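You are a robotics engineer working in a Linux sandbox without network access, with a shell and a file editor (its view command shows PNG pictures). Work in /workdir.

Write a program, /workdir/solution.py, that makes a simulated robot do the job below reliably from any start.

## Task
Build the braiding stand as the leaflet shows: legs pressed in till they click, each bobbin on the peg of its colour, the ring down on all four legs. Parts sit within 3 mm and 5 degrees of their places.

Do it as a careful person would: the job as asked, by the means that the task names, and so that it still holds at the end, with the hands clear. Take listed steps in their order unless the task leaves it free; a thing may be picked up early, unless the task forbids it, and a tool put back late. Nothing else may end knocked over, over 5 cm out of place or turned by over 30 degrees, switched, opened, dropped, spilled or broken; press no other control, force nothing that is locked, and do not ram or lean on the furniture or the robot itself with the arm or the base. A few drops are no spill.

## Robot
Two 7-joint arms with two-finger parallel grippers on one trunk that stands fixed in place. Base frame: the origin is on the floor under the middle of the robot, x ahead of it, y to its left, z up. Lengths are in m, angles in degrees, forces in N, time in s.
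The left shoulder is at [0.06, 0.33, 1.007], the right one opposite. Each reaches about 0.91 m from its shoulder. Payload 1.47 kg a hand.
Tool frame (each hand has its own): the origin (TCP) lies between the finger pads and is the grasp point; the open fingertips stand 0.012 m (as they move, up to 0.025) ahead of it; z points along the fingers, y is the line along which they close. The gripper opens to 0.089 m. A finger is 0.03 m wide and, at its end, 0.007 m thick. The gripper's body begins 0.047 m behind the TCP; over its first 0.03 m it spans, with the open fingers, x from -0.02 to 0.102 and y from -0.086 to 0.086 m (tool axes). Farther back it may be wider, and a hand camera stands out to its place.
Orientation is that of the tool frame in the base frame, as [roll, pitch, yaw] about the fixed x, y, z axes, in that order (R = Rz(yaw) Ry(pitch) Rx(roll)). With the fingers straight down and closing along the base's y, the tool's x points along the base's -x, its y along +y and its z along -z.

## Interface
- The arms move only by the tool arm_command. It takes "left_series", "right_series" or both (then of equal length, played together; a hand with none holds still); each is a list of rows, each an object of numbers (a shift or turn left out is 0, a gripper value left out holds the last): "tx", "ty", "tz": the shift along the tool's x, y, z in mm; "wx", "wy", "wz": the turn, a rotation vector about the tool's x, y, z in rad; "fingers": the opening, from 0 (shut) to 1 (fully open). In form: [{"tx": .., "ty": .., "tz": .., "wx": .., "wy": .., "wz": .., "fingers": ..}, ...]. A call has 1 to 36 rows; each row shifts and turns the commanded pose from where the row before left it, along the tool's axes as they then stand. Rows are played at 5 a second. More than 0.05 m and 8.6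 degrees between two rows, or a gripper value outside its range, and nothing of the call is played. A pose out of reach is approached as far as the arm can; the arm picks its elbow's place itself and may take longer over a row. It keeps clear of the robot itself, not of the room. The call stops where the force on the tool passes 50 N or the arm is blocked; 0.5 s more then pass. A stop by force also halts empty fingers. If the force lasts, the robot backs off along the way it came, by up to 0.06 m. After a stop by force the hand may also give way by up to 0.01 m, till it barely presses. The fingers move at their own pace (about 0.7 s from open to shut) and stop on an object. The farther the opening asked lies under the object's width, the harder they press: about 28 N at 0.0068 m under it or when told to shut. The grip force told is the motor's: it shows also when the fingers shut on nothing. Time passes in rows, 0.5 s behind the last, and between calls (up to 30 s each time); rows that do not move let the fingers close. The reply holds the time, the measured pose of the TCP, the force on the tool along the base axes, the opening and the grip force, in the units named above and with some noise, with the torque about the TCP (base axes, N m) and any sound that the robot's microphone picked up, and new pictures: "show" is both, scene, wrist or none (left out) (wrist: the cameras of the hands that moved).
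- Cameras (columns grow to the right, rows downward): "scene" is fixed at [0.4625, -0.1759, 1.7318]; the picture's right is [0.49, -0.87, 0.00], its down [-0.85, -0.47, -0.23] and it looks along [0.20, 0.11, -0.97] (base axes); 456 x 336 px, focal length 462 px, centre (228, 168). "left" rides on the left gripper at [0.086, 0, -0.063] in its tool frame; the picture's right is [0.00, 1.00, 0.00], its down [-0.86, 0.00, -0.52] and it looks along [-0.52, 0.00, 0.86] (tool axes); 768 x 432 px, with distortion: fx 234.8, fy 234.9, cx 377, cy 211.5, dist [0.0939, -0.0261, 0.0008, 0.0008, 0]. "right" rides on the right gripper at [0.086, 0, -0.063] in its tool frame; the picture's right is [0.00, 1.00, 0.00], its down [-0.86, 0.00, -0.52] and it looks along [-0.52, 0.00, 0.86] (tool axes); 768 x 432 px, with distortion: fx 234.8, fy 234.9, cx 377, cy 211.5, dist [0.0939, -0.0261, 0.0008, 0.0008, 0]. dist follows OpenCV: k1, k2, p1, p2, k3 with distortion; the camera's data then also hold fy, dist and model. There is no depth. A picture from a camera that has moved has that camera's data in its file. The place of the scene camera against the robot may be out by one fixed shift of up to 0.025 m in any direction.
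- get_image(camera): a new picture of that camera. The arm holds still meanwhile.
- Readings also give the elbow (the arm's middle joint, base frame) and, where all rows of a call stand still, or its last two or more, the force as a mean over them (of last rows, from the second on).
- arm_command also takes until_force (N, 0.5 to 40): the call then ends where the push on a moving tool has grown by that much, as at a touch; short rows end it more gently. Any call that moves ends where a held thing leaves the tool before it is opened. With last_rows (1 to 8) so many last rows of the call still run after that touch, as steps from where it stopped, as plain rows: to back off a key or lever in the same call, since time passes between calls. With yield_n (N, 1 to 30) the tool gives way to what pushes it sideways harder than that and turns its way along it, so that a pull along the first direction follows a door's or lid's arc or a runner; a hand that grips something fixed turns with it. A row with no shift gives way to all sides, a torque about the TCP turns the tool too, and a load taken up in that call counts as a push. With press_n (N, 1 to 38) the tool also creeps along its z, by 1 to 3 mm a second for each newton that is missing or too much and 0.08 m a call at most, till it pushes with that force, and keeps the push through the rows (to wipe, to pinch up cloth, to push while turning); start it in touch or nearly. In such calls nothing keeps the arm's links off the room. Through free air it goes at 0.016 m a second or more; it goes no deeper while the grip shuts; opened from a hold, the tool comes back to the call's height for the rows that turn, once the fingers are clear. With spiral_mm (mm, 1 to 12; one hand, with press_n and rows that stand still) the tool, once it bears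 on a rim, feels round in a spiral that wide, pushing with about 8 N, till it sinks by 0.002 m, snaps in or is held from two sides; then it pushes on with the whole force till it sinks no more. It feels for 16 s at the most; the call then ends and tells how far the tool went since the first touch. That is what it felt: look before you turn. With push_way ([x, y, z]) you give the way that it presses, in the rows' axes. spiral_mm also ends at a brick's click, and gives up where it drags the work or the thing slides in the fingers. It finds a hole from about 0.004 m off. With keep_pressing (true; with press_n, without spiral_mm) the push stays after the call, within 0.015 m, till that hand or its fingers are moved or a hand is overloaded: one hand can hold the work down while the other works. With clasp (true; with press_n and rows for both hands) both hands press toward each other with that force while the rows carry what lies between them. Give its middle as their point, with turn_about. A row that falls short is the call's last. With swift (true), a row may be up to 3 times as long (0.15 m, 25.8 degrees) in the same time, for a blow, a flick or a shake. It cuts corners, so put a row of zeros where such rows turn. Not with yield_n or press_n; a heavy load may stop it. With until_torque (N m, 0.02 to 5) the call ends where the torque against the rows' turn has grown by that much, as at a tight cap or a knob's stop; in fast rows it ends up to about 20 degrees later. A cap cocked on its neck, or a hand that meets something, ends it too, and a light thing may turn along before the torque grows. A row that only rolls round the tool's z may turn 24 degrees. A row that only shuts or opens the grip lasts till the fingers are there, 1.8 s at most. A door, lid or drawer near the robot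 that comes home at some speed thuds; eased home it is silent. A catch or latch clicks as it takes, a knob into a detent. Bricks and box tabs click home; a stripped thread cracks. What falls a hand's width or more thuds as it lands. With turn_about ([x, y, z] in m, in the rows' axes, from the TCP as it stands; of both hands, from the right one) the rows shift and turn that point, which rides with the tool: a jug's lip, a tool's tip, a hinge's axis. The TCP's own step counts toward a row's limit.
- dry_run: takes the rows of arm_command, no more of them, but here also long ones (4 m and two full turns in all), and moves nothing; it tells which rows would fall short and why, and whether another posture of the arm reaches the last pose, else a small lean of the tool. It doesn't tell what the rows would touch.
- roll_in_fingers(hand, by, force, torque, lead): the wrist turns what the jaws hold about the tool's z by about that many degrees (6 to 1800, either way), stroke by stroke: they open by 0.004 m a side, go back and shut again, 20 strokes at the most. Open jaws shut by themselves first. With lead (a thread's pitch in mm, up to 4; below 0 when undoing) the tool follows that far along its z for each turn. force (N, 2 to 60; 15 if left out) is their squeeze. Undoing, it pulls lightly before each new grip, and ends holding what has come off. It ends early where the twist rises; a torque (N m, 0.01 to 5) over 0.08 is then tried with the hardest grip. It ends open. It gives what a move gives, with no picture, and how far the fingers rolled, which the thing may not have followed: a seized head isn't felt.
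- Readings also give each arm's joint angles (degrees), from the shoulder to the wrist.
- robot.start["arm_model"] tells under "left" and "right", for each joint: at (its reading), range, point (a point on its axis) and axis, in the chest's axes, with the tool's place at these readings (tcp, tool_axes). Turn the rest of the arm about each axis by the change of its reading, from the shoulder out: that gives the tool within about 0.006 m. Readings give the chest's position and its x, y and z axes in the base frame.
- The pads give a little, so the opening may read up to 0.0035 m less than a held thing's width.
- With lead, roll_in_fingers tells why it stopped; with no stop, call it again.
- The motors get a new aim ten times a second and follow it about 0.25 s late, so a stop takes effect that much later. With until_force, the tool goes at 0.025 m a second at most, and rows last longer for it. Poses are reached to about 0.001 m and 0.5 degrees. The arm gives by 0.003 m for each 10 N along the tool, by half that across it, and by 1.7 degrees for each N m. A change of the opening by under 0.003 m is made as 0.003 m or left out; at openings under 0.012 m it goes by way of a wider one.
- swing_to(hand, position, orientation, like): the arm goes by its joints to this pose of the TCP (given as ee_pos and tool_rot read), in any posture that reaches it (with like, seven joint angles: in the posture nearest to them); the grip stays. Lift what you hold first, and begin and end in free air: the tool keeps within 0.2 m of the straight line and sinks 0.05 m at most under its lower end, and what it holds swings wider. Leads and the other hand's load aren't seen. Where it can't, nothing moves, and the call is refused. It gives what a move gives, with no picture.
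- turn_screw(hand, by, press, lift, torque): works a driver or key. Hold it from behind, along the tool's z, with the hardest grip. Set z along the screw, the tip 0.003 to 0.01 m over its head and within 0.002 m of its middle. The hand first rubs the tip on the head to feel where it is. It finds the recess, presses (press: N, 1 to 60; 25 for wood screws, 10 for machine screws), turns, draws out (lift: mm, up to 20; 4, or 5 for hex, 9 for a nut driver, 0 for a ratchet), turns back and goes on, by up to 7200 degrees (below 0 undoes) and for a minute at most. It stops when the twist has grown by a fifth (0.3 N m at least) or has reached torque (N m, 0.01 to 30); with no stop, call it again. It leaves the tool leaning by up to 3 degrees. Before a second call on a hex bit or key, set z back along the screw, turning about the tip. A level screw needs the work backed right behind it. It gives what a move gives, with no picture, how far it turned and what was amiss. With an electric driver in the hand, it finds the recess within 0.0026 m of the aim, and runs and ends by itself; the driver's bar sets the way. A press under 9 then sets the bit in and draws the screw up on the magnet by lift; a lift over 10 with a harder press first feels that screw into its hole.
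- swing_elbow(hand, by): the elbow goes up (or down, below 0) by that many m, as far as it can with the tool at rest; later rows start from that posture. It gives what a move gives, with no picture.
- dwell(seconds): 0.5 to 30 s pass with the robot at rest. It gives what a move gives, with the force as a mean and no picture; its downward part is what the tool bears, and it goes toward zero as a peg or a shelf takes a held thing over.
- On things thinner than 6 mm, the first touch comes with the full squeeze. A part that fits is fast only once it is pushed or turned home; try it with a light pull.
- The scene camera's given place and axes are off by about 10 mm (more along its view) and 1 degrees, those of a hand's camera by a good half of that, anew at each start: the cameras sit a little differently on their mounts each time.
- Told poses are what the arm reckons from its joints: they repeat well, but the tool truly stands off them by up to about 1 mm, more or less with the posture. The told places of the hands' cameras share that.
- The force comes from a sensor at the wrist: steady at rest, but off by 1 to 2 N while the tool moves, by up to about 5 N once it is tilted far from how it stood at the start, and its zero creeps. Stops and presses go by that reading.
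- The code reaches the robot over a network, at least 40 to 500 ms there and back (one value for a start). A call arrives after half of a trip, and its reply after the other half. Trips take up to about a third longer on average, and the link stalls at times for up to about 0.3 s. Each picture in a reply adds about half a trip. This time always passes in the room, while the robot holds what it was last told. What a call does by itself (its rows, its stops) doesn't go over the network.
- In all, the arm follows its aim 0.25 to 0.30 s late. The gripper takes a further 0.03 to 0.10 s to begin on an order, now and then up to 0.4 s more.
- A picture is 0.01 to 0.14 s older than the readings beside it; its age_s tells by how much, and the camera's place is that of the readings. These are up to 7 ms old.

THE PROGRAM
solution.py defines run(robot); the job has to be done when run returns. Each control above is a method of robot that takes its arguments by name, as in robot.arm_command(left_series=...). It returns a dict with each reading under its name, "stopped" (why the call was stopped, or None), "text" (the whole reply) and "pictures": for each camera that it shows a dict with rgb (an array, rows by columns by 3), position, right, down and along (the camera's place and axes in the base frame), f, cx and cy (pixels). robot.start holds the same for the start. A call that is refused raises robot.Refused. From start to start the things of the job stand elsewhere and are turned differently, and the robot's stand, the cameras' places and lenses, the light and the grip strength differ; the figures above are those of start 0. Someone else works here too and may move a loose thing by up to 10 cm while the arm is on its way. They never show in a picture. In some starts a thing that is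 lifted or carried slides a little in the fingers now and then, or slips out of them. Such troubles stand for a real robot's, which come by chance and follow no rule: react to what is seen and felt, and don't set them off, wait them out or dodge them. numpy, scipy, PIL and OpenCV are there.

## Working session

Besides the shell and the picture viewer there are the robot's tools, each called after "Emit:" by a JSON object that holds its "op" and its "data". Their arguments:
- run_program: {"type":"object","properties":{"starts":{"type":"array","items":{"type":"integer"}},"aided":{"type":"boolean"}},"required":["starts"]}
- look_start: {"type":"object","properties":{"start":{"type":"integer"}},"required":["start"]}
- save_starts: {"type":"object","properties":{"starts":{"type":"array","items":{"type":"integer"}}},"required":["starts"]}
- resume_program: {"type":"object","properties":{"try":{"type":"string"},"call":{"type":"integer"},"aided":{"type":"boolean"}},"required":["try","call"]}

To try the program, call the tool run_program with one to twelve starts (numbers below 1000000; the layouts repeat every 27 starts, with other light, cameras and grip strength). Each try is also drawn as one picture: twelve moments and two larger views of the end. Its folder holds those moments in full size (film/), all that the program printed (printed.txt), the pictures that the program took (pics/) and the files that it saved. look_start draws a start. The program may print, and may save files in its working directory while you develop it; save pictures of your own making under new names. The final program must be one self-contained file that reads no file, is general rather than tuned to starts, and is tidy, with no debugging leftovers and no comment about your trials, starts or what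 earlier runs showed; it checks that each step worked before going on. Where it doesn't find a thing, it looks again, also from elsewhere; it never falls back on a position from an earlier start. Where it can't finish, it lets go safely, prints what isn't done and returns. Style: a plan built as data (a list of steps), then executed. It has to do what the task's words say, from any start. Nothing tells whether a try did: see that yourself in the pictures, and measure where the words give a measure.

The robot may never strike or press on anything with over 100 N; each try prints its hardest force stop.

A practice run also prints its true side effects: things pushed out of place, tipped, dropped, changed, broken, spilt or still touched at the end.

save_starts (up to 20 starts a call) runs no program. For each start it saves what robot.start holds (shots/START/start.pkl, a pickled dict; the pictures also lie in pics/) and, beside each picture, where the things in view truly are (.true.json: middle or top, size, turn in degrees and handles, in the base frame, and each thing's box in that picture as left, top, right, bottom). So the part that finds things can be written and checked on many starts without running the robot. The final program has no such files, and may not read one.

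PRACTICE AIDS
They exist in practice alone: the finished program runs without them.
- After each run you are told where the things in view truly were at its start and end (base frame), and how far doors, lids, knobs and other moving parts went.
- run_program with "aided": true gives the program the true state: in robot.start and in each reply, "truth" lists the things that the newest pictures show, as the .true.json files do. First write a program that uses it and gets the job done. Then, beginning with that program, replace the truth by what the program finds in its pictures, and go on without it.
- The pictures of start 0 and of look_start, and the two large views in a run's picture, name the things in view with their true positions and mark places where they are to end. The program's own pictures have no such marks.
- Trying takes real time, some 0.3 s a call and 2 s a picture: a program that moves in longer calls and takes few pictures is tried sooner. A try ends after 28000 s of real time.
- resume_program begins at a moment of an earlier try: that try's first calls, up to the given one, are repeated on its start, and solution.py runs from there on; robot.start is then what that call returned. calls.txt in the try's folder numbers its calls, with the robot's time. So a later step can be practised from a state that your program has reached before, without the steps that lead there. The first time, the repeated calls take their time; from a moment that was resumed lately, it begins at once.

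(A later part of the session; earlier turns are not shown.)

```bash
cd /workdir; cat src/c_room.py
```

```text
# ---------------------------------------------------------------------------------- the room

def share(support):
    """The share of the visible outline that lies on edges; little where hardly any is visible."""
    on_edge, visible = np.sum(support, 0)
    return on_edge / (visible + 5)


class Room:
    """Where the things on the table are, kept up to date from the pictures."""

    NEEDED_SHARE = {'base': 0.6, 'board': 0.3, 'ring': 0.6, 'leg': 0.6, 'bobbin': 0.5}

    def __init__(self):
        self.table = TABLE_HEIGHT
        self.base, self.board = Thing('base', 'base', base_shape()), Thing('leg board', 'board', board_shape())
        self.ring, self.rest = Thing('ring', 'ring', ring_shape()), Thing('ring rest', 'rest', rest_shape())
        self.leaflet = Thing('leaflet', 'leaflet', leaflet_shape())
        self.legs = [Thing('leg', 'leg', leg_shape()) for _ in SLOTS]
        self.bobbins = {name: Thing(f'{name} bobbin', 'bobbin', bobbin_shape(paint)) for name, paint in COLOURS.items()}
        self.board.riders = {leg: pose_of((x, RAIL_OFFSET, LEG_STORED)) for leg, x in zip(self.legs, SLOTS)}
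        self.loose = [self.base, self.ring, self.board, *self.legs, *self.bobbins.values()]
        self.held = None
        self.views = []

    def known(self, *without):
        """The things whose places are known, other than the one in the hand."""
        return [thing for thing in [*self.loose, self.rest, self.leaflet]
                if thing.pose is not None and thing is not self.held and thing not in without]

    def views_of(self, thing, most=8):
        return [view for view in self.views if view.number >= thing.since][-most:]

    def floor_under(self, point):
        """The height of the flat thing, or else the table, that lies under a point."""
        flats = [thing for thing in (self.base, self.board, self.rest) if thing.pose is not None]
        return max([self.table] + [point[2] - thing.entry(point, -UP[None])[0][0] for thing in flats])

    def prior(self, thing, pose, shift, degrees):
        """What a pose is drawn toward in a fit, and how far it may differ: things tend to rest level."""
        spread = np.repeat([shift, np.radians(degrees)], 3)
        if thing.shape.flat:
            pose, spread[2:5] = on_level(pose, self.table), (0.001, 0.004, 0.004)
        elif slant_of(pose) < (10 if thing.kind == 'bobbin' else 4):
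            pose, spread[3:5] = levelled(pose), 0.02 if thing.kind == 'ring' else 0.004
            height = pose[2, 3] - lowest_point(thing.shape, pose) - self.floor_under(pose[:3, 3])
            if thing in self.board.riders:
                height = pose[2, 3] - self.table - LEG_STORED
            if thing in self.base.riders:
                spread[:2] = 0.0005
            elif abs(height) < 0.007:
                pose, spread[2] = shifted(pose, -height * UP), 0.0003
        return pose, spread

    def put(self, thing, pose):
        """Sets a thing's pose; what stands on it goes along."""
        thing.pose = pose
        for rider, local in thing.riders.items():
            rider.pose = None if pose is None else pose @ local

    def unload(self, thing):
        for carrier in (self.base, self.board):
            carrier.riders.pop(thing, None)

    def lose(self, thing, since):
        self.unload(thing)
        self.put(thing, None)
        for lost in (thing, *thing.riders):
            lost.since = since

    def calibrate(self, views):
        """Fits the cameras' mounts and the base together; True if every view bears the fit out."""
        cameras = list({id(view.camera): view.camera for view in views}.values())
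        support = refine(self.base, views, [], (14, 10, 6, 4, 3, 2, 2), self.base.pose,
                         [0.03, 0.03, 0.01, 0.002, 0.002, 0.1], cameras=cameras)
        self.table = self.base.pose[2, 3]
        return all(share([entry]) > 0.6 for entry in support)

    def settle(self, thing, pose, views):
        """Fits a thing to the views, starting at and about a pose; True if the pictures bear it out."""
        if thing is self.base:
            self.put(thing, pose)  # its riders hide some of it
        others, fits = self.known(thing), []
        loose = self.prior(thing, pose, 0.01, 15)[1] if thing.shape.flat else np.repeat([0.01, 0.26], 3)
        starts = [pose] + [levelled(pose)] * bool(2 < slant_of(pose) < 25)
        if thing.kind == 'leg':
            starts += [shifted(pose, slide * pose[:3, 2]) for slide in (-0.007, 0.007)]
        for start in starts:
            trial = copy(thing)
            trial.pose = start
            refine(trial, views, others, (8, 5, 3), start, loose)
            expected, spread = self.prior(thing, trial.pose, 0.004, 5)
            support = refine(trial, views, others, (3, 2), expected, spread)
            fits.append((share(support) + 0.02 * (slant_of(expected) < 0.1), trial.pose))
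        quality, pose = max(fits, key=lambda fit: fit[0])
        gain, _ = agreement(thing.shape, [Evidence(view, others) for view in views], pose)
        found = quality >= self.NEEDED_SHARE[thing.kind] and gain >= 0.1
        self.put(thing, pose if found else None)
        return found

    def find(self, thing):
        """Searches the pictures for a thing whose place is not known."""
        views = self.views_of(thing)
        if len(views) < (1 if thing.shape.flat else 2):
            return False
        shape, rejected = thing.laden_shape(), []
        evidence = [Evidence(view, self.known(thing)) for view in views]
        for _ in range(5):
            pose = search(shape, evidence, self.table, rejected)
            if pose is None:
                break
            if self.settle(thing, pose, views):
                self.confirm(thing, views)
                return True
            rejected.append(pose)
        return False

    def confirm(self, thing, views):
        """Draws the consequences of a find for what stands on the thing or lies under it."""
        if thing is self.board:
            for leg in list(thing.riders):
                if not self.settle(leg, leg.pose, views):
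                    self.lose(leg, thing.since)
            if len(thing.riders) > 1:
                slots = np.array([local[:3, 3] for local in thing.riders.values()])
                legs = np.array([leg.pose[:3, 3] for leg in thing.riders])
                row = (slots[:, 0] - slots[:, 0].mean()) @ legs
                rotation = yawed(np.degrees(np.arctan2(row[1], row[0])))
                thing.pose = on_level(pose_of(legs.mean(0) - rotation @ slots.mean(0), rotation), self.table)
        if thing is self.ring and self.rest.pose is None:
            if abs(thing.pose[2, 3] - RING_FACE - REST_TOP - self.table) < 0.005:
                self.rest.pose = on_level(thing.pose, self.table)

    def missing(self):
        return [thing for thing in self.loose if thing.pose is None and thing is not self.held]

    def find_missing(self):
        for thing in self.loose:
            if thing in self.missing():
                self.find(thing)

    def check(self, thing, view, update):
        """Whether a view shows a thing where it was; None if it shows too little of it.

        With `update`, the thing's pose is also fitted anew. A base that has slid is always followed.
        """
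        others = self.known(thing)
        gain, visible = agreement(thing.shape, [Evidence(view, others)], thing.pose)
        if visible < 0.05:
            return None
        trial = copy(thing)
        support = refine(trial, [view], others, (6, 4, 3, 2), *self.prior(thing, thing.pose, 0.002, 2))
        quality, needed = share(support), self.NEEDED_SHARE[thing.kind]
        if support[0, 1] < 30:
            return False if gain < -0.4 else None
        if quality < needed:
            gone = quality < (needed if gain < -0.25 else 0.6 * needed if gain < 0.15 else 0.3 * needed)
            return False if gone or (thing is self.base and support[0, 1] > 60) else None
        moved = length(trial.pose[:2, 3] - thing.pose[:2, 3]) > 0.003
        if not update and not (moved and thing is self.base):
            return True
        if moved:
            for passenger in (thing, *thing.riders):
                passenger.since = view.number
            self.unload(thing)
        if thing in self.base.riders:
            self.ride(thing, trial.pose, self.base.riders[thing])
            return True
        if not thing.shape.flat:
            refine(trial, self.views_of(thing, 5), others, (3, 2), *self.prior(thing, trial.pose, 0.002, 2))
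        self.put(thing, trial.pose)
        return True

    def ride(self, thing, pose, seat):
        """Notes that a thing is in a seat of the base, with the height and tilt of a pose."""
        local = inverse(self.base.pose) @ pose
        local[:2, 3] = seat[:2, 3]
        self.base.riders[thing] = local
        thing.pose = self.base.pose @ local

    def take_in(self, view, focus):
        """Checks every thing against a new view. Returns those of `focus` that it has confirmed."""
        self.views = self.views[-11:] + [view]
        confirmed = []
        for thing in self.loose:
            if thing in self.known() and (thing not in self.base.riders or (thing in focus and self.base in confirmed)):
                there = self.check(thing, view, thing in focus)
                if there is False:
                    self.lose(thing, view.number)
                elif there and thing in focus:
                    confirmed.append(thing)
        return confirmed

    def fit_held(self, view, tool):
        """Fits the held thing. It can slide and turn only along the pads, and mostly does neither."""
        thing, soft, fits = self.held, view.softened(), []
        sag = 0.1 if thing.kind == 'ring' else 0.003
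        drops = np.arange(-0.012, 0.065 if thing.kind == 'leg' else 0.025, 0.004).round(3)
        swivels = (-0.5, -0.3, -0.13, 0.13, 0.3, 0.5)
        for drop, swivel in [(drop, 0) for drop in drops] + list(itertools.product((0, 0.008), swivels)):
            trial = copy(thing)
            turn = nudged(tool, np.r_[0, 0, 0, swivel * tool[:3, 1]]) @ inverse(tool)
            trial.pose = shifted(turn @ thing.pose, -drop * way_in(tool))
            spread = [0.003, 0.001, 0.003, sag, 0.03 if swivel or thing.kind == 'ring' else 0.002, sag]
            refine(trial, [view], [], (9, 5, 3), trial.pose, spread, axes=tool[:3, :3])
            doubt = min(0.05, 8 * length(trial.pose[:3, 3] - thing.pose[:3, 3])) + 0.09 * bool(swivel)
            fits.append((crispness(trial, view, soft) - doubt, trial.pose))
        quality, pose = max(fits, key=lambda fit: fit[0])
        if quality > 0.35:
            thing.pose = pose
        view.carried = [copy(thing)]
        return quality

    def clearance(self, centres, radii, without=()):
        """The least room between any of some balls and the table or a known thing."""
        room = centres[..., 2] - self.table
        for thing in self.known(*without):
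            near = length(centres - thing.pose[:3, 3]) - radii < thing.shape.radius + 0.03
            if near.any():
                room[near] = np.minimum(room[near], thing.distance(centres[near]))
        return (room - radii).min(-1)
```

```bash
cd /workdir; cat src/d_plan.py src/e_arms.py
```

```text
# --------------------------------------------------------------------------- grips and paths

HANDS = ('left', 'right')
DOWN = np.diag([1.0, -1.0, -1.0])
HOVER = 0.05
SLACK = {'leg': 0.008, 'bobbin': 0.007, 'ring': 0.022}
TIP = np.array([-0.015, 0, 0.0245])  # the leading edge of the shut fingers of a leaning hand


def aimed(heading, tilt, roll=0):
    """The tool's axes when it leans by `tilt` toward `heading`, with its camera on top."""
    angles = np.stack(np.broadcast_arrays(heading, -np.asarray(tilt), roll), -1)
    return Rotation.from_euler('ZYX', angles, degrees=True).as_matrix() @ DOWN


def angles_of(tools):
    """Heading, tilt and roll: the inverse of aimed()."""
    rotation = tools[..., :3, :3] @ DOWN
    return (yaw_of(rotation), np.degrees(np.arcsin(np.clip(rotation[..., 2, 0], -1, 1))),
            np.degrees(np.arctan2(rotation[..., 2, 1], rotation[..., 2, 2])))


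def way_in(tools):
    """The most upward direction along which the open fingers can come and go."""
    across = tools[..., :3, 1]
    return unit(UP - across * across[..., 2:])


@dataclass
class Grips:
    """Ways to hold a part: the tool's pose in the part's frame, the width held, and a cost."""
    poses: np.ndarray
    widths: np.ndarray
    costs: np.ndarray

    @classmethod
    def of(cls, rows):
        return cls(*(np.array(column) for column in zip(*rows)))


def side_grips(radius, reach, offsets, depths):
    """Grips across a cylinder whose wall runs `reach` either way from its middle."""
    along = np.linspace(-reach, reach, 41)
    for tilt, offset, depth in itertools.product(range(-90, 90, 10), offsets, depths):
        rotation = aimed(0, tilt)
        tool = pose_of(offset * UP - depth * rotation[:, 2], rotation)
        x, _, z = placed(inverse(tool), np.outer(along, UP)).T
        touched = along[(np.abs(x) < 0.0151) & (z > -0.0135) & (z < 0.0246)]
        if len(touched) and np.ptp(touched) > 0.016:
            yield tool, 2 * radius, touched.min(), touched.max(), depth


def leg_grips():
    grips = side_grips(LEG_RADIUS, LEG_SHOULDER, np.arange(-3, 4) * 0.01, (0.005, 0.014, 0.021))
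    return Grips.of((tool, width, 100 * max(0.035 - high + low, 0) + 60 * (depth - 0.005) + 10 * abs(low + high))
                    for tool, width, low, high, depth in grips)


def bobbin_grips():
    grips = side_grips(BOBBIN_RADIUS, 0.0185, np.arange(-3, 4) * 0.004, (0.005, 0.012, 0.019))
    rows = [(tool, width, 500 * max(0.0145 - min(-low, high), 0) + 60 * (depth - 0.005))
            for tool, width, low, high, depth in grips if min(-low, high) > 0.004]
    by_the_ends = turned([np.pi / 2, 0, 0]) @ DOWN
    rows += [(pose_of(-depth * by_the_ends[:, 2], by_the_ends), 2 * BOBBIN_END, 1 + 100 * depth)
             for depth in (0.012, 0.018, 0.024, 0.03)]
    return Grips.of(rows)


def ring_grips():
    """Grips on the ring's wall, with one finger in the middle hole."""
    rows = []
    for heading, tilt, side, depth in itertools.product(range(-30, 60, 15), (10, 20, 30), (-1, 1), (0.008, 0.014, 0.021)):
        rotation = aimed(heading, tilt)
        tool = pose_of(side * 0.053 * rotation[:, 1] - depth * rotation[:, 2], rotation)
        rows.append((tool, 0.054, 300 * (depth - 0.008) + abs(heading) / 45 + tilt / 30))
    return Grips.of(rows)


def squared(pose):
    """The same round part, with its axis pointing upward and its y level."""
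    axis = pose[:3, 2] * np.sign(pose[2, 2] or 1)
    across = unit(np.cross(UP, axis)) if tilt_of(pose) > 3 else unit(np.cross(axis, [1, 0, 0]))
    return pose_of(pose[:3, 3], np.column_stack([np.cross(across, axis), across, axis]))


def alike(thing, pose):
    """Poses in which a part would look the same as in the given one."""
    if thing.kind == 'ring':
        return pose @ pose_of(rotation=(DOWN if pose[2, 2] < 0 else np.eye(3)) @ yawed(np.arange(0, 360, 90)))
    spins = yawed(np.arange(0, 360, 15))
    return squared(pose) @ pose_of(rotation=np.concatenate([spins, spins @ DOWN]))


@dataclass
class Stop:
    """A pose of a part, with the best tool pose and its cost for each hand and grip."""
    pose: np.ndarray
    tools: np.ndarray
    costs: np.ndarray
    onward: float = 0.0  # the cost of getting the part from here to its goal


@dataclass
class Move:
    """One carry: which hand takes the part how, and where it puts it down."""
    cost: float
    hand: str
    width: float
    take: np.ndarray
    put: np.ndarray
    pose: np.ndarray
    final: bool


class Planner:
    """Chooses hands, grips, resting places and paths that are in reach and clear of things."""

    FULL_STRETCH = 0.638
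    REGRIP_COST = 7

    def __init__(self, room, shoulders):
        self.room, self.shoulders = room, shoulders
        self.grips = {'leg': leg_grips(), 'bobbin': bobbin_grips(), 'ring': ring_grips()}
        self.banned = []

    def stretch(self, hand, tools):
        """The distance that upper arm and forearm have to span."""
        wrist = tools[..., :3, 3] - 0.2467 * tools[..., :3, 2] - self.shoulders[hand]
        along = (wrist * tools[..., :3, 2]).sum(-1)
        return np.hypot(along, np.sqrt(np.maximum(length(wrist) ** 2 - along ** 2, 0)) - 0.076)

    def within_reach(self, hand, tool):
        while self.stretch(hand, tool) > self.FULL_STRETCH:
            tool = shifted(tool, 0.002 * unit((self.shoulders[hand] - tool[:3, 3]) * [1, 1, 0.2]))
        return tool

    def strain(self, hand, tools):
        """How awkward tool poses are for an arm; inf where it cannot work in them."""
        heading, tilt, roll = angles_of(tools)
        x, y = np.moveaxis(tools[..., :2, 3] - self.shoulders[hand][:2], -1, 0)
        swing = (heading - np.degrees(np.arctan2(y, x)) + 180) % 360 - 180
        stretch = np.maximum(self.stretch(hand, tools), self.stretch(hand, shifted(tools, HOVER * UP)))
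        cost = ((tilt - 32) / 35) ** 2 + (roll / 20) ** 2 + (swing / 70) ** 2 + 2 * np.maximum((stretch - 0.6) / 0.04, 0) ** 2
        possible = (stretch < self.FULL_STRETCH) & (np.abs(swing) < 125) & (np.abs(heading) < 150)
        possible &= (np.abs(roll) < 46) & (tilt > -45) & (tools[..., 2, 2] < -0.45)
        for other, tool in self.banned:
            if other == hand:
                possible &= np.abs(tools - tool).max((-1, -2)) > 0.2
        return np.where(possible, cost, np.inf)

    def room_for(self, tools, widths, slack, part, without):
        """The clearance of a hand that comes down open around a part and shuts on it."""
        sizes, index = np.unique(widths, return_inverse=True)
        opened, shut = (np.array([hand_balls(width + extra) for width in sizes]) for extra in (slack, 0))
        room = self.room.clearance(placed(tools, shut[index, :, :3]), shut[index, :, 3], without)
        for height in (0, 0.012, 0.03, 0.05, 0.075):
            left = np.nonzero(room > 0.001)[0]
            centres = placed(shifted(tools[left], height * way_in(tools[left])), opened[index[left], :, :3])
            radii = opened[index[left], :, 3]
            room[left] = np.minimum(room[left], self.room.clearance(centres, radii, without))
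            if part is not None:
                room[left] = np.minimum(room[left], 4 * (part.distance(centres) - radii).min(-1))
        return room

    def costs_of(self, tools, widths, slack, part, without):
        """The cost of tool poses for each hand."""
        costs = np.array([self.strain(hand, tools) for hand in HANDS])
        usable = np.isfinite(costs).any(0)
        if usable.any():
            room = self.room_for(tools[usable], np.broadcast_to(widths, usable.shape)[usable], slack, part, without)
            costs[:, usable] += np.where(room > 0.001, 5 * np.maximum(1 - room / 0.011, 0) ** 2, np.inf)
        return costs

    def stop(self, thing, pose, grips):
        part = copy(thing)
        part.pose = pose
        tools = alike(thing, pose) @ grips.poses[:, None]
        costs = self.costs_of(tools, grips.widths[:, None], SLACK[thing.kind], part, [thing])
        return Stop(pose, tools[np.arange(len(tools)), costs.argmin(-1)], costs.min(-1) + grips.costs / 2)

    def resting_places(self, thing):
        """Free poses for a part on and beside the leg board: first standing ones, then lying ones."""
        room = self.room
        if thing.kind == 'ring':
            return [[shifted(room.rest.pose, (REST_TOP + RING_FACE) * UP)] if room.rest.pose is not None else []]
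        if room.board.pose is None:
            return []
        radius, _, half = thing.shape.hull[0].half
        spots = [(x, y, z) for x in (-0.058, 0, 0.058) for y, z in ((-0.04, BOARD_TOP), (RAIL_OFFSET, RAIL_TOP), (0.125, 0))]
        spots += [(-0.1, -0.006, BOARD_TOP), (0.1, -0.006, BOARD_TOP)]
        if thing.kind == 'leg':
            standing = [pose_of((x, RAIL_OFFSET, LEG_STORED)) for x in SLOTS]
        else:
            standing = [pose_of((x, y, z + half)) for x, y, z in spots]
        lying = [pose_of((x, y, z + radius), yawed(yaw) @ turned([0, np.pi / 2, 0]))
                 for x, y, z in [(-0.07, 0.135, 0), (0, 0.135, 0), (-0.058, -0.02, BOARD_TOP), (0, -0.008, BOARD_TOP)]
                 for yaw in range(0, 180, 30)]

        def free(pose):
            points = placed(pose, thing.shape.points)
            points = points[points[:, 2] > pose[2, 3] - 0.4 * lowest_point(thing.shape, pose)]
            return room.clearance(points, 0, [thing]) > 0.005 and (
                thing is room.held or length(pose[:3, 3] - thing.pose[:3, 3]) > 0.01)

        return [[pose for pose in room.board.pose @ np.array(layer) if free(pose)] for layer in (standing, lying)]

    def next_move(self, thing, goal, holder=None, grip=None):
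        """The first carry on the cheapest way to a goal, or None. A held part keeps its grip."""
        grips = self.grips[thing.kind]
        if grip is None:
            start = self.stop(thing, thing.pose, grips)
        else:
            start = Stop(thing.pose, np.array([[thing.pose @ grip.poses[0]]] * 2),
                         np.where([[hand == holder] for hand in HANDS], 0, np.inf))

        def move_to(stop):
            end = stop if grip is None else self.stop(thing, stop.pose, grip)
            costs = start.costs + end.costs
            best = np.unravel_index(costs.argmin(), costs.shape)
            return Move(costs[best] + stop.onward, HANDS[best[0]], (grip or grips).widths[best[1]],
                        start.tools[best], end.tools[best], stop.pose, stop.pose is goal)

        if not np.isfinite(start.costs).any():
            return None
        stops = [self.stop(thing, goal, grips)] if goal is not None else []
        moves = [move_to(stop) for stop in stops]
        for rank, layer in enumerate(self.resting_places(thing)):
            if any(move.cost < (rank + 1.5) * self.REGRIP_COST for move in moves):
                break
            added = [replace(self.stop(thing, pose, grips), onward=np.inf if stops else 0) for pose in layer]
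            for stop in added * 2 * (goal is not None):
                stop.onward = self.REGRIP_COST + min((stop.costs + other.costs).min() + other.onward
                                                     for other in stops + added if other is not stop)
            stops += added * (goal is not None)
            moves += [move_to(stop) for stop in added]
        return min((move for move in moves if np.isfinite(move.cost)), key=lambda move: move.cost, default=None)

    def opening_for(self, thing, tool, width):
        """The widest useful opening that costs no clearance."""
        least = SLACK[thing.kind]
        slacks = [least + extra for extra in (0.01, 0.006, 0.003, 0)]
        rooms = [self.room_for(tool[None], [width], slack, None, [thing])[0] for slack in slacks]
        return width + next(slack for slack, room in zip(slacks, rooms) if room >= min(rooms[-1] - 0.0005, 0.007))

    def press(self, thing, point, parked):
        """The hand and the tool pose that put the shut fingers' edge on a point, or None."""
        rotations = aimed(*np.reshape(np.meshgrid(np.arange(-120, 121, 15), np.arange(10, 56, 5)), (2, -1)))
        tools = pose_of(point - rotations @ TIP - 0.0015 * unit(rotations[:, :, 2] * [1, 1, 0]), rotations)
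        costs = self.costs_of(tools, 0.0, 0, None, [thing]) + angles_of(tools)[1] / 12
        costs += [[hand in parked] for hand in HANDS]
        hand, best = np.unravel_index(costs.argmin(), costs.shape)
        return (HANDS[hand], tools[best]) if np.isfinite(costs[hand, best]) else None

    def line(self, hand, start, end, step=0.03):
        """Poses from one to another, close enough together to be the rows of a move."""
        first, last = np.array(angles_of(start)), np.array(angles_of(end))
        count = int(max(length(end[:3, 3] - start[:3, 3]) / step, np.abs(last - first).sum() / 7.5)) + 1
        fractions = np.arange(1, count + 1)[:, None] / count
        poses = pose_of(start[:3, 3] + fractions * (end - start)[:3, 3], aimed(*(first + fractions * (last - first)).T))
        return [self.within_reach(hand, pose) for pose in poses]

    def path(self, hand, start, end, opening, grip=None):
        """Poses that rise, cross over everything, and stop at or above the end."""
        balls = hand_balls(opening)
        if grip is not None:
            points = placed(inverse(grip), self.room.held.shape.points)
            balls = np.vstack([balls, np.c_[points, np.full(len(points), 0.003)]])
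            balls = np.vstack([balls, balls[-len(points):] - np.r_[0.02 * start[2, :3], 0]])
        lowest, options = max(start[2, 3], end[2, 3]), []
        near = length(end[:3, 3] - start[:3, 3]) < 0.03
        for height in [0] * int(near) + list(lowest + np.arange(0, 0.2, 0.015)):
            corners = [shifted(pose, max(height - pose[2, 3], 0) * UP) for pose in (start, end)]
            fine = np.array([self.within_reach(hand, corners[0]), *self.line(hand, *corners, step=0.012)])
            room = self.room.clearance(placed(fine, balls[:, :3]), balls[:, 3]).min()
            options.append((room, corners))
            if room > (0.016 if height else 0.004):
                break
        _, (first, last) = max(options, key=lambda option: option[0])
        rise = self.line(hand, start, first) if first[2, 3] > start[2, 3] + 0.002 else []
        return rise + rise[-1:] + self.line(hand, rise[-1] if rise else start, last)


# ---------------------------------------------------------------------------------- the arms

class Mishap(Exception):
    """Something went otherwise than planned; the step can be tried again."""


class Arms:
    """The robot's controls, in terms of poses."""

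    WIDEST = 0.0887
    MOST_ROWS = 36

    def __init__(self, robot):
        self.robot, self.readings = robot, robot.start
        self.clicks = 0
        self.aims = {hand: self.pose(hand) for hand in HANDS}  # the commanded poses, from which rows go on
        chest = pose_of(robot.start['chest position'], np.transpose(robot.start['chest axes']))
        self.shoulders = {hand: placed(chest, np.array(robot.start['arm_model'][hand]['point']))[0] for hand in HANDS}

    def pose(self, hand):
        rotation = Rotation.from_euler('xyz', self.readings[hand + '_tool_rot'], degrees=True)
        return pose_of(self.readings[hand + '_ee_pos'], rotation.as_matrix())

    def opening(self, hand):
        return self.readings[hand + '_opening']

    def force(self, hand):
        return np.array(self.readings[hand + '_wrist_force'])

    def act(self, control, **arguments):
        """Calls a control that moves; returns why it was stopped, if it was."""
        try:
            self.readings = control(**arguments)
        except self.robot.Refused as refusal:
            raise Mishap(f'the robot refused: {refusal}') from None
        self.clicks += any('snap' in line or 'click' in line
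                           for line in self.readings['text'].splitlines() if line.startswith('heard'))
        return self.readings['stopped']

    def note_aim(self, hand, aim):
        """Keeps track of the commanded pose, which the tool is close to unless it bears on something."""
        off = gap(aim, self.pose(hand))
        close = length(off[:3]) < 0.002 and length(off[3:]) < 0.015
        self.aims[hand] = nudged(aim, 0.35 * off) if close and not self.readings['stopped'] else self.pose(hand)

    def rows(self, hand, poses):
        rows = []
        for before, after in zip([self.aims[hand], *poses], poses):
            step = gap(np.eye(4), inverse(before) @ after) * np.repeat([1000, 1], 3)
            rows.append(dict(zip(('tx', 'ty', 'tz', 'wx', 'wy', 'wz'), step.tolist())))
        return rows

    def follow(self, hand, poses, opening=None, **options):
        """Moves through poses and comes to rest; returns why it was stopped, if it was."""
        poses = [*poses, *poses[-1:]]
        for first in range(0, len(poses), self.MOST_ROWS):
            part = poses[first:first + self.MOST_ROWS]
            rows = self.rows(hand, part)
            if opening is not None:
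                rows[0]['fingers'] = min(opening / self.WIDEST, 1.0)
            stopped = self.act(self.robot.arm_command, **{hand + '_series': rows}, **options)
            self.note_aim(hand, part[-1])
            if stopped:
                return stopped
        return None

    def can_follow(self, hand, poses):
        few = [poses[int(k)] for k in np.linspace(0, len(poses) - 1, min(len(poses), self.MOST_ROWS)).round()]
        try:
            return 'fall short' not in self.robot.dry_run(**{hand + '_series': self.rows(hand, few)})['text']
        except self.robot.Refused:
            return False

    def fingers(self, hand, opening):
        if self.act(self.robot.arm_command, **{hand + '_series': [{'fingers': min(opening / self.WIDEST, 1.0)}]}):
            self.aims[hand] = self.pose(hand)

    def swing(self, hand, pose, like):
        orientation = Rotation.from_matrix(pose[:3, :3]).as_euler('xyz', degrees=True)
        stopped = self.act(self.robot.swing_to, hand=hand, position=pose[:3, 3].tolist(),
                           orientation=orientation.tolist(), like=list(like))
        self.note_aim(hand, pose)
        return stopped

    def push(self, hand, force, lowest):
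        """Pushes straight down from a touch till there is a click, that force or the lowest height.

        The arm yields aslant under the load, so the aim leans against that to keep the tool in place.
        """
        start, rest, clicks = self.pose(hand), self.force(hand), self.clicks
        step = np.r_[0.004 * (0.2 * unit((self.shoulders[hand] - start[:3, 3]) * [1, 1, 0]) - UP), 0, 0, 0]
        for count in range(1, 12):
            if self.follow(hand, [nudged(start, count * step)]):
                return
            self.aims[hand] = nudged(start, count * step)
            load, miss = self.force(hand) - rest, gap(self.pose(hand), start)
            if self.clicks > clicks or load[2] > force or self.pose(hand)[2, 3] < lowest:
                break
            step += (miss + np.r_[0.0004 * load, 0, 0, 0]) * [1, 1, 0, 1, 1, 1] / (count + 0.5)
        here = self.pose(hand)
        self.follow(hand, [nudged(here, gap(here, self.aims[hand]) / 2), here])

    def sink(self, hand, way, force):
        """Goes down by up to `way`, giving way to the sides, till the tool bears with a force."""
        return self.follow(hand, [shifted(self.aims[hand], -depth * UP) for depth in np.arange(0.003, way, 0.003)],
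                           until_force=force, yield_n=1.5)

    def bear_down(self, hand, **options):
        """Presses steadily downward for a while; `sink` has to follow, to end the pressure."""
        self.act(self.robot.arm_command, **{hand + '_series': [{}] * 10}, press_n=9,
                 push_way=(-self.pose(hand)[2, :3]).tolist(), **options)
        self.aims[hand] = self.pose(hand)
```

```bash
cd /workdir; cat src/f_build.py
```

```text
# ----------------------------------------------------------------------------------- the job

@dataclass(eq=False)
class Seat:
    """A place on the base: the part for it, its pose there, and how far it slides in."""
    name: str
    kind: str
    pose: np.ndarray
    depth: float
    colour: str = None


LEG_SEATS = [Seat(f'the leg by the {name} peg', 'leg', pose_of((*at, LEG_SEAT)), 0.0155) for name, at in zip(COLOURS, HOLES)]
BOBBIN_SEATS = [Seat(f'the {name} bobbin', 'bobbin', pose_of((*at, BOBBIN_SEAT)), 0.022, name) for name, at in PEGS.items()]
RING_SEATS = [Seat('the ring', 'ring', pose_of((0, 0, RING_SEAT)), 0.015)]

# Poses of the left hand, mirrored for the right one, as (x, y, z above the table, heading, tilt).
# PARK is in the base frame; the viewpoints are reckoned from the stand's base.
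PARK = (0.46, 0.36, 0.28, -15, 35)
USUAL_JOINTS = (0, 0, 0, 110, 0, 40, 0)
WIDE_VIEWS = [(-0.04, 0.24, 0.23, -5, 25), (0, 0.29, 0.21, -65, 55)]
CLOSE_VIEWS = [(-0.03, 0.07, 0.18, -45, 25), (-0.14, 0.08, 0.2, 5, 52)]
SPARE_VIEWS = [(0.06, 0.1, 0.22, -20, 40), (0.02, 0.4, 0.23, 0, 35), (-0.17, 0.25, 0.21, 0, 22), (-0.15, 0, 0.2, -30, 20)]


class Builder:
    """Carries out the steps of the plan."""

    def __init__(self, robot):
        self.robot, self.arms, self.room = robot, Arms(robot), Room()
        self.planner = Planner(self.room, self.arms.shoulders)
        self.cameras = {hand: Camera(np.eye(4)) for hand in HANDS}
        self.pictures = 0
        self.middle = WORK_AREA.mean(0)
        self.parked = set()
        self.holder, self.grip = None, None
        self.clicked, self.presses = set(), {}

    # ---- moving

    def pose_for(self, hand, spec, origin=(0, 0)):
        x, y, z, heading, tilt = spec
        side = 1 if hand == 'left' else -1
        pose = pose_of((origin[0] + x, origin[1] + side * y, self.room.table + z), aimed(side * heading, tilt))
        return self.planner.within_reach(hand, pose)

    def move(self, hand, poses, opening=None, **options):
        """Follows poses and makes sure that what the hand held is still in it."""
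        stopped = self.arms.follow(hand, poses, opening, **options)
        self.check_hold()
        return stopped

    def straight(self, hand, pose, step=0.02, **options):
        return self.move(hand, self.planner.line(hand, self.arms.aims[hand], pose, step), **options)

    def check_hold(self):
        thing, hand = self.room.held, self.holder
        if thing is None:
            return
        thing.pose = self.arms.pose(hand) @ inverse(self.grip.poses[0])
        if self.arms.opening(hand) < self.grip.widths[0] - 0.008:
            self.holder = self.grip = self.room.held = None
            self.room.lose(thing, self.pictures)
            raise Mishap(f'the {thing.name} has slipped out of the fingers')

    def path_to(self, hand, pose, opening=None):
        grip = self.grip.poses[0] if hand == self.holder else None
        return self.planner.path(hand, self.arms.aims[hand], pose, max(opening or 0, self.arms.opening(hand)), grip)

    def unwind(self, hand, pose):
        """Lifts a hand and swings it to a place high above a pose, with the arm in its usual posture."""
        height = self.room.table + PARK[2]
        here, there = (self.planner.within_reach(hand, shifted(tool, max(height - tool[2, 3], 0) * UP))
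                       for tool in (self.arms.aims[hand], pose))
        if here[2, 3] > self.arms.pose(hand)[2, 3] + 0.01:
            self.straight(hand, here, 0.03)
        stopped = self.arms.swing(hand, there, USUAL_JOINTS)
        self.check_hold()
        if stopped:
            raise Mishap('the arm was stopped in its swing')

    def travel(self, hand, pose, opening=None, onward=()):
        """Goes over everything to a pose, or to a free place above it; False if that or the way on is out of reach."""
        self.parked.discard(hand)
        path = self.path_to(hand, pose, opening)
        if not self.arms.can_follow(hand, [*path, pose, *onward]):
            self.unwind(hand, pose)
            path = self.path_to(hand, pose, opening)
            if not self.arms.can_follow(hand, [*path, pose, *onward]):
                return False
        rise = [step for step in path if length(step[:2, 3] - self.arms.aims[hand][:2, 3]) < 0.002][:-1]
        if opening is not None and rise and self.move(hand, rise):
            raise Mishap('the hand was stopped as it rose')
        if self.move(hand, path[len(rise):] if opening is not None else path, opening):
            raise Mishap('the hand was stopped on its way')
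        if length(self.arms.pose(hand)[:3, 3] - path[-1][:3, 3]) > 0.005:
            self.unwind(hand, pose)
        return True

    def park(self, hand):
        """Takes a hand out of the way and gives its arm the usual posture."""
        if hand not in self.parked:
            self.unwind(hand, self.pose_for(hand, PARK))
            self.parked.add(hand)

    def make_way_for(self, hand):
        self.park(HANDS[hand == 'left'])

    def park_both(self):
        try:
            self.park('right')
        except Mishap:
            self.park('left')
        for hand in HANDS:
            self.park(hand)

    def come_down(self, hand, tool, lift, focus, opening=None):
        """Brings a hand to `lift` short of a pose, looking as it goes. Returns what the last look confirmed."""
        hover = shifted(tool, lift)
        self.make_way_for(hand)
        if not self.travel(hand, hover, opening, [tool]):
            self.planner.banned.append((hand, tool))
            raise Mishap('the arm does not reach there')
        if self.arms.pose(hand)[2, 3] > hover[2, 3] + 0.015:
            before = self.positions(focus)
            self.look(hand, focus)
            if length(self.positions(focus) - before).max(initial=0) > 0.006:
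                raise Mishap('things are not quite as they seemed')
        if length(self.arms.pose(hand)[:3, 3] - hover[:3, 3]) > 0.004 and self.straight(hand, hover, until_force=6):
            self.back_off(hand, tool, 'the hand touched something on its way down')
        return self.look(hand, focus)

    def positions(self, things):
        return np.reshape([thing.pose[:3, 3] for thing in [*things, self.room.held] if thing], (-1, 3))

    def retreat(self, hand):
        tool = self.arms.aims[hand]
        self.move(hand, [self.planner.within_reach(hand, shifted(tool, way * way_in(tool))) for way in (0.006, 0.02, 0.045, 0.07)])

    def back_off(self, hand, tool, trouble):
        """Gives up on a tool pose: draws the hand back, looks again and reports the mishap."""
        self.planner.banned.append((hand, tool))
        self.retreat(hand)
        self.look(hand)
        raise Mishap(trouble)

    # ---- looking

    def snap(self, hand):
        picture = self.robot.get_image(camera=hand)['pictures'][hand]
        view = View(picture, self.cameras[hand], self.arms.pose(hand), self.arms.opening(hand), self.pictures)
        self.pictures += 1
        if hand == self.holder:
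            self.room.fit_held(view, self.arms.pose(hand))
            self.grip.poses[0] = inverse(self.room.held.pose) @ self.arms.pose(hand)
        elif self.holder:
            view.carried = [copy(self.room.held)]
        return view

    def look(self, hand, focus=()):
        """Checks the things against a new picture; a mishap if one of `focus` has gone."""
        confirmed = self.room.take_in(self.snap(hand), focus)
        for thing in focus:
            if thing.pose is None:
                raise Mishap(f'the {thing.name} is not where it was')
        return confirmed

    def visit(self, hand, spec):
        """Takes a hand to a viewpoint, and tells whether it can get there."""
        self.make_way_for(hand)
        return self.travel(hand, self.pose_for(hand, spec, self.middle), None if hand == self.holder else self.arms.WIDEST)

    def survey(self):
        """Finds the base, calibrates both cameras on it, and then finds everything else."""
        room = self.room

        def sight_base(views):
            evidence = [Evidence(view, []) for view in views]
            pose = search(room.base.shape, evidence, room.table, [])
            return pose if pose is not None and agreement(room.base.shape, evidence, pose)[0] > 0.3 else None

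        room.base.pose, room.table = None, TABLE_HEIGHT
        self.cameras = {hand: Camera(np.eye(4)) for hand in HANDS}
        self.park_both()
        pose = sight_base([self.snap(hand) for hand in HANDS])
        if pose is not None:
            self.middle = pose[:2, 3]
        views = [self.snap(hand) for hand in HANDS[::-1] for spec in WIDE_VIEWS + CLOSE_VIEWS if self.visit(hand, spec)]
        room.base.pose = sight_base(views)
        if room.base.pose is None or not room.calibrate(views):
            raise Mishap('the views do not agree on the base')
        room.views, self.middle = views, room.base.pose[:2, 3]
        room.leaflet.pose = search_leaflet(views, room.base.pose[:3, 3])
        room.find_missing()

    def hunt(self, needed):
        """Looks for what is missing, from one viewpoint after another; a mishap if it is needed and not found."""
        room = self.room
        lost = [thing for thing in room.missing() if thing in needed or not (self.holder or thing.given_up)]
        if self.holder:
            stations = [(hand, None) for hand in HANDS if hand != self.holder] + [(self.holder, spec) for spec in WIDE_VIEWS + SPARE_VIEWS]
        else:
            hands = sorted(HANDS, key=lambda hand: hand in self.parked)
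            stations = [(hand, spec) for specs in (CLOSE_VIEWS + WIDE_VIEWS, SPARE_VIEWS) for hand in hands for spec in specs]
        for hand, spec in [(None, None)] + stations:
            if hand and (spec is None or self.visit(hand, spec)):
                self.look(hand)
            lost = [thing for thing in lost if thing.pose is None and not room.find(thing)]
            if not lost:
                return
        for thing in lost:
            thing.given_up = True
        if set(lost) & set(needed):
            raise Mishap(f'the {lost[0].name} is not to be found')

    # ---- handling

    def choose(self, things, goal):
        """The best next move for any of some things; tool poses that have failed are the last choice."""
        for _ in range(2):
            options = [(self.planner.next_move(thing, goal, self.holder, self.grip), thing) for thing in things]
            options = [(move, thing) for move, thing in options if move]
            if options:
                return min(options, key=lambda option: (option[1] in self.room.board.riders,
                                                        option[0].cost + (option[0].hand in self.parked)))
            self.planner.banned = []
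        raise Mishap(f'there is no way to bring the {things[0].name} to its place')

    def take(self, move, thing):
        """Picks a thing up, after a close look at it."""
        hand, grip = move.hand, inverse(thing.pose) @ move.take
        opening = self.planner.opening_for(thing, move.take, move.width)
        self.come_down(hand, move.take, 0.07 * way_in(move.take), [thing], opening)
        tool = thing.pose @ grip
        room = self.planner.room_for(tool[None], [move.width], opening - move.width, None, [thing])[0]
        if length(tool[:3, 3] - move.take[:3, 3]) > 0.008 or room < 0:
            raise Mishap(f'the {thing.name} lies otherwise than it seemed to')
        self.straight(hand, shifted(tool, 0.06 * way_in(tool)))
        self.straight(hand, tool, until_force=6)
        if length(self.arms.pose(hand)[:3, 3] - tool[:3, 3]) > 0.003:
            self.room.lose(thing, self.pictures)
            self.back_off(hand, move.take, f'the fingers were stopped on the way to the {thing.name}')
        self.arms.fingers(hand, 0)
        if abs(self.arms.opening(hand) - move.width) > (0.008 if thing.kind == 'ring' else 0.003):
            self.arms.fingers(hand, opening)
            self.room.lose(thing, self.pictures)
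            self.back_off(hand, move.take, f'the fingers have missed the {thing.name}')
        self.room.unload(thing)
        self.holder, self.room.held = hand, thing
        self.grip = Grips(grip[None], np.array([self.arms.opening(hand)]), np.zeros(1))
        self.move(hand, [shifted(self.arms.aims[hand], height * UP) for height in (0.003, 0.008, 0.016, 0.028, HOVER)])
        self.look(hand)

    def height_over(self, tool):
        return self.arms.pose(self.holder)[2, 3] - tool[2, 3]

    def slide_in(self, tool, depth):
        """Lowers the held part into its hole or onto its peg, feeling for it if it bears on the rim."""
        hand = self.holder
        self.straight(hand, shifted(tool, (depth + 0.01) * UP), until_force=5)
        self.arms.sink(hand, depth + 0.03, 8)
        if 0.003 < self.height_over(tool) < depth + 0.006:
            self.arms.bear_down(hand, yield_n=1)
            if self.height_over(tool) > depth - 0.004:
                self.arms.bear_down(hand, spiral_mm=4)
            self.arms.sink(hand, depth + 0.015, 4)
        self.check_hold()
        if self.height_over(tool) > depth - 0.004:
            self.back_off(hand, tool, f'the {self.room.held.name} has not gone in')

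    def put(self, move, seat):
        """Brings the held thing to the end of a move and lets go of it."""
        room, hand, thing = self.room, self.holder, self.room.held
        anchor = room.base if move.final else room.rest if thing.kind == 'ring' else room.board
        place = inverse(anchor.pose) @ move.put @ inverse(self.grip.poses[0])
        focus = [room.base] * move.final
        if self.come_down(hand, move.put, HOVER * UP, focus) != focus:
            self.room.take_in(self.snap(HANDS[hand == 'left']), [])
        if anchor.pose is None:
            raise Mishap(f'the {anchor.name} is not where it was')
        tool = anchor.pose @ place @ self.grip.poses[0]
        change = gap(move.put, tool)
        if length(change[:3]) > 0.008 or length(change[3:]) > 0.08:
            return
        if move.final or (thing.kind == 'leg' and tilt_of(move.pose) < 1):
            clicks = self.arms.clicks
            self.slide_in(tool, seat.depth if seat else LEG_SEATS[0].depth)
            if move.final and thing.kind == 'leg' and self.arms.clicks == clicks:
                self.arms.push(hand, 28, min(tool[2, 3], self.arms.pose(hand)[2, 3]) - 0.003)
            elif move.final and self.height_over(tool) > 0.002:
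                self.arms.sink(hand, seat.depth + 0.025, 16)
            if move.final and self.arms.clicks > clicks:
                self.clicked.add(seat)
        else:
            self.straight(hand, shifted(tool, 0.012 * UP), until_force=5)
            self.straight(hand, shifted(tool, -0.004 * UP), step=0.002, until_force=3)
        height = max(self.height_over(tool), 0)
        self.let_go()
        thing.pose = shifted(anchor.pose @ place, height * UP * move.final)
        if move.final:
            room.ride(thing, thing.pose, seat.pose)
        self.look_back(hand, thing)

    def look_back(self, hand, thing):
        """Looks at a part that has just been handled, and makes sure of the base, which may have slid."""
        focus = [self.room.base] * (thing in self.room.base.riders) + [thing]
        for spec in [None] + CLOSE_VIEWS + WIDE_VIEWS:
            if (spec is None or self.visit(hand, spec)) and focus[0] in self.look(hand, focus) + [thing]:
                return

    def let_go(self):
        hand, thing = self.holder, self.room.held
        opening = self.grip.widths[0] + SLACK[thing.kind]
        self.holder = self.grip = self.room.held = None
        thing.since = self.pictures
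        self.arms.fingers(hand, opening)
        self.retreat(hand)

    def press(self, thing, seat):
        """Presses a part home with the tips of the shut fingers."""
        points = [thing.pose[:3, 3] + thing.shape.hull[0].half[2] * UP]
        if thing.kind == 'ring':
            points = placed(thing.pose, 0.055 * yawed([0, 90, 180, 270])[:, :, 0]) + RING_FACE * UP
            points = points[np.argsort(-points[:, 2])]
        for point in points:
            found = self.planner.press(thing, point, self.parked)
            if found is None:
                self.planner.banned = []
                raise Mishap(f'there is no room to press the {thing.name} home')
            hand, tool = found
            offset = tool[:3, 3] - thing.pose[:3, 3]
            self.come_down(hand, tool, 0.03 * UP, [self.room.base, thing], 0)
            tool = pose_of(thing.pose[:3, 3] + offset, tool[:3, :3])
            self.straight(hand, shifted(tool, 0.01 * UP))
            if not self.straight(hand, shifted(tool, -(self.misfit(thing, seat)[1] + 0.01) * UP), 0.003, until_force=4):
                self.back_off(hand, tool, f'the fingertips have missed the {thing.name}')
            clicks = self.arms.clicks
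            if thing.kind == 'leg':
                self.arms.push(hand, 36, self.arms.pose(hand)[2, 3] - seat.depth)
            else:
                self.arms.sink(hand, seat.depth + 0.025, 16)
            if self.arms.clicks > clicks:
                self.clicked.add(seat)
            self.retreat(hand)
        self.presses[seat] = self.presses.get(seat, 0) + 1
        thing.since = self.pictures
        self.room.ride(thing, shifted(levelled(thing.pose), -self.misfit(thing, seat)[1] * UP), seat.pose)
        self.look_back(hand, thing)

    # ---- judging

    def parts_for(self, seat):
        return {'leg': self.room.legs, 'ring': [self.room.ring]}.get(seat.kind) or [self.room.bobbins[seat.colour]]

    def misfit(self, thing, seat):
        """How far a thing is from a seat: sideways, upward, and in degrees."""
        local = inverse(self.room.base.pose @ seat.pose) @ thing.pose
        twist = abs((yaw_of(local) + 45) % 90 - 45) if seat.kind == 'ring' else 0
        return length(local[:2, 3]), local[2, 3], max(tilt_of(local), twist)

    def occupant(self, seat):
        """The part that has gone into a seat, if not yet all the way."""
        for thing in self.parts_for(seat):
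            if thing in self.room.known():
                aside, above, degrees = self.misfit(thing, seat)
                if aside < 0.005 and above < seat.depth - 0.003 and degrees < 8:
                    return thing
        return None

    def is_home(self, seat):
        thing = self.occupant(seat)
        if thing is None:
            return False
        _, above, degrees = self.misfit(thing, seat)
        presses = self.presses.get(seat, 0)
        down = above < (0.003 if presses else 0.002) and degrees < 5
        return seat in self.clicked or (down and (seat.kind != 'leg' or presses >= 2))

    # ---- the steps

    def fill(self, seat):
        """Gets the right part into a seat, all the way."""
        room = self.room
        for _ in range(10):
            parts = self.parts_for(seat)
            self.hunt([room.base] + parts * (not self.holder))
            if self.holder:
                goal = room.base.pose @ seat.pose if room.held in parts else None
                self.put(self.choose([room.held], goal)[0], seat)
            elif self.is_home(seat):
                self.planner.banned = []
                room.ride(self.occupant(seat), self.occupant(seat).pose, seat.pose)
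                return
            elif self.occupant(seat):
                if self.presses.get(seat, 0) >= 3:
                    break
                self.press(self.occupant(seat), seat)
            else:
                taken = [self.occupant(other) for other in LEG_SEATS]
                self.clicked.discard(seat)
                free = [part for part in parts if part not in taken]
                self.take(*self.choose(free, room.base.pose @ seat.pose))
        raise Mishap(f'{seat.name} is not home')

    def inspect(self, seats):
        """Measures the seated parts from several sides and sets right what is not home."""
        for _ in range(3):
            for seat in seats:
                self.fill(seat)
            parts, seen = [self.occupant(seat) for seat in seats], []
            for hand in sorted(HANDS, key=lambda hand: hand in self.parked):
                for spec in (CLOSE_VIEWS[1], WIDE_VIEWS[1]):
                    if self.visit(hand, spec):
                        seen += self.look(hand, [self.room.base, *parts])
            for part, seat in zip(parts, seats):
                if part not in seen and seat not in self.clicked:
                    self.room.lose(part, self.pictures - 4)
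            if all(self.is_home(seat) for seat in seats):
                return
        raise Mishap('not every part is home')

    def give_up(self):
        """Sets down what is held and takes the hands away."""
        for _ in range(3):
            try:
                if self.holder:
                    self.put(self.choose([self.room.held], None)[0], None)
                if not self.holder:
                    return self.park_both()
            except Mishap as mishap:
                print(f'While clearing up: {mishap}.')
        if self.holder:
            here = self.arms.pose(self.holder)
            self.arms.follow(self.holder, self.planner.line(self.holder, here, shifted(here, -0.3 * UP)), until_force=4)
            self.let_go()


@dataclass
class Step:
    title: str
    action: callable
    arguments: tuple = ()
    tries: int = 8


PLAN = [
    Step('find the parts', Builder.survey, tries=3),
    *(Step(f'press in {seat.name}', Builder.fill, (seat,)) for seat in LEG_SEATS),
    *(Step(f'put {seat.name} on its peg', Builder.fill, (seat,)) for seat in BOBBIN_SEATS),
    Step('check the legs and the bobbins', Builder.inspect, (LEG_SEATS + BOBBIN_SEATS,)),
    *(Step(f'put {seat.name} down on the legs', Builder.fill, (seat,)) for seat in RING_SEATS),
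    Step('check the whole stand', Builder.inspect, (LEG_SEATS + BOBBIN_SEATS + RING_SEATS,)),
    Step('take the hands away', Builder.park_both),
]


def attempt(builder, step):
    """Carries out a step, again after a mishap; True if it has been done."""
    for _ in range(step.tries):
        try:
            step.action(builder, *step.arguments)
            return True
        except Mishap as mishap:
            print(f'{step.title}: {mishap}.')
    return False


def run(robot):
    builder = Builder(robot)
    for number, step in enumerate(PLAN):
        if not attempt(builder, step):
            builder.give_up()
            print('Not done: ' + '; '.join(left.title for left in PLAN[number:]) + '.')
            return
    print('The stand is built.')
```

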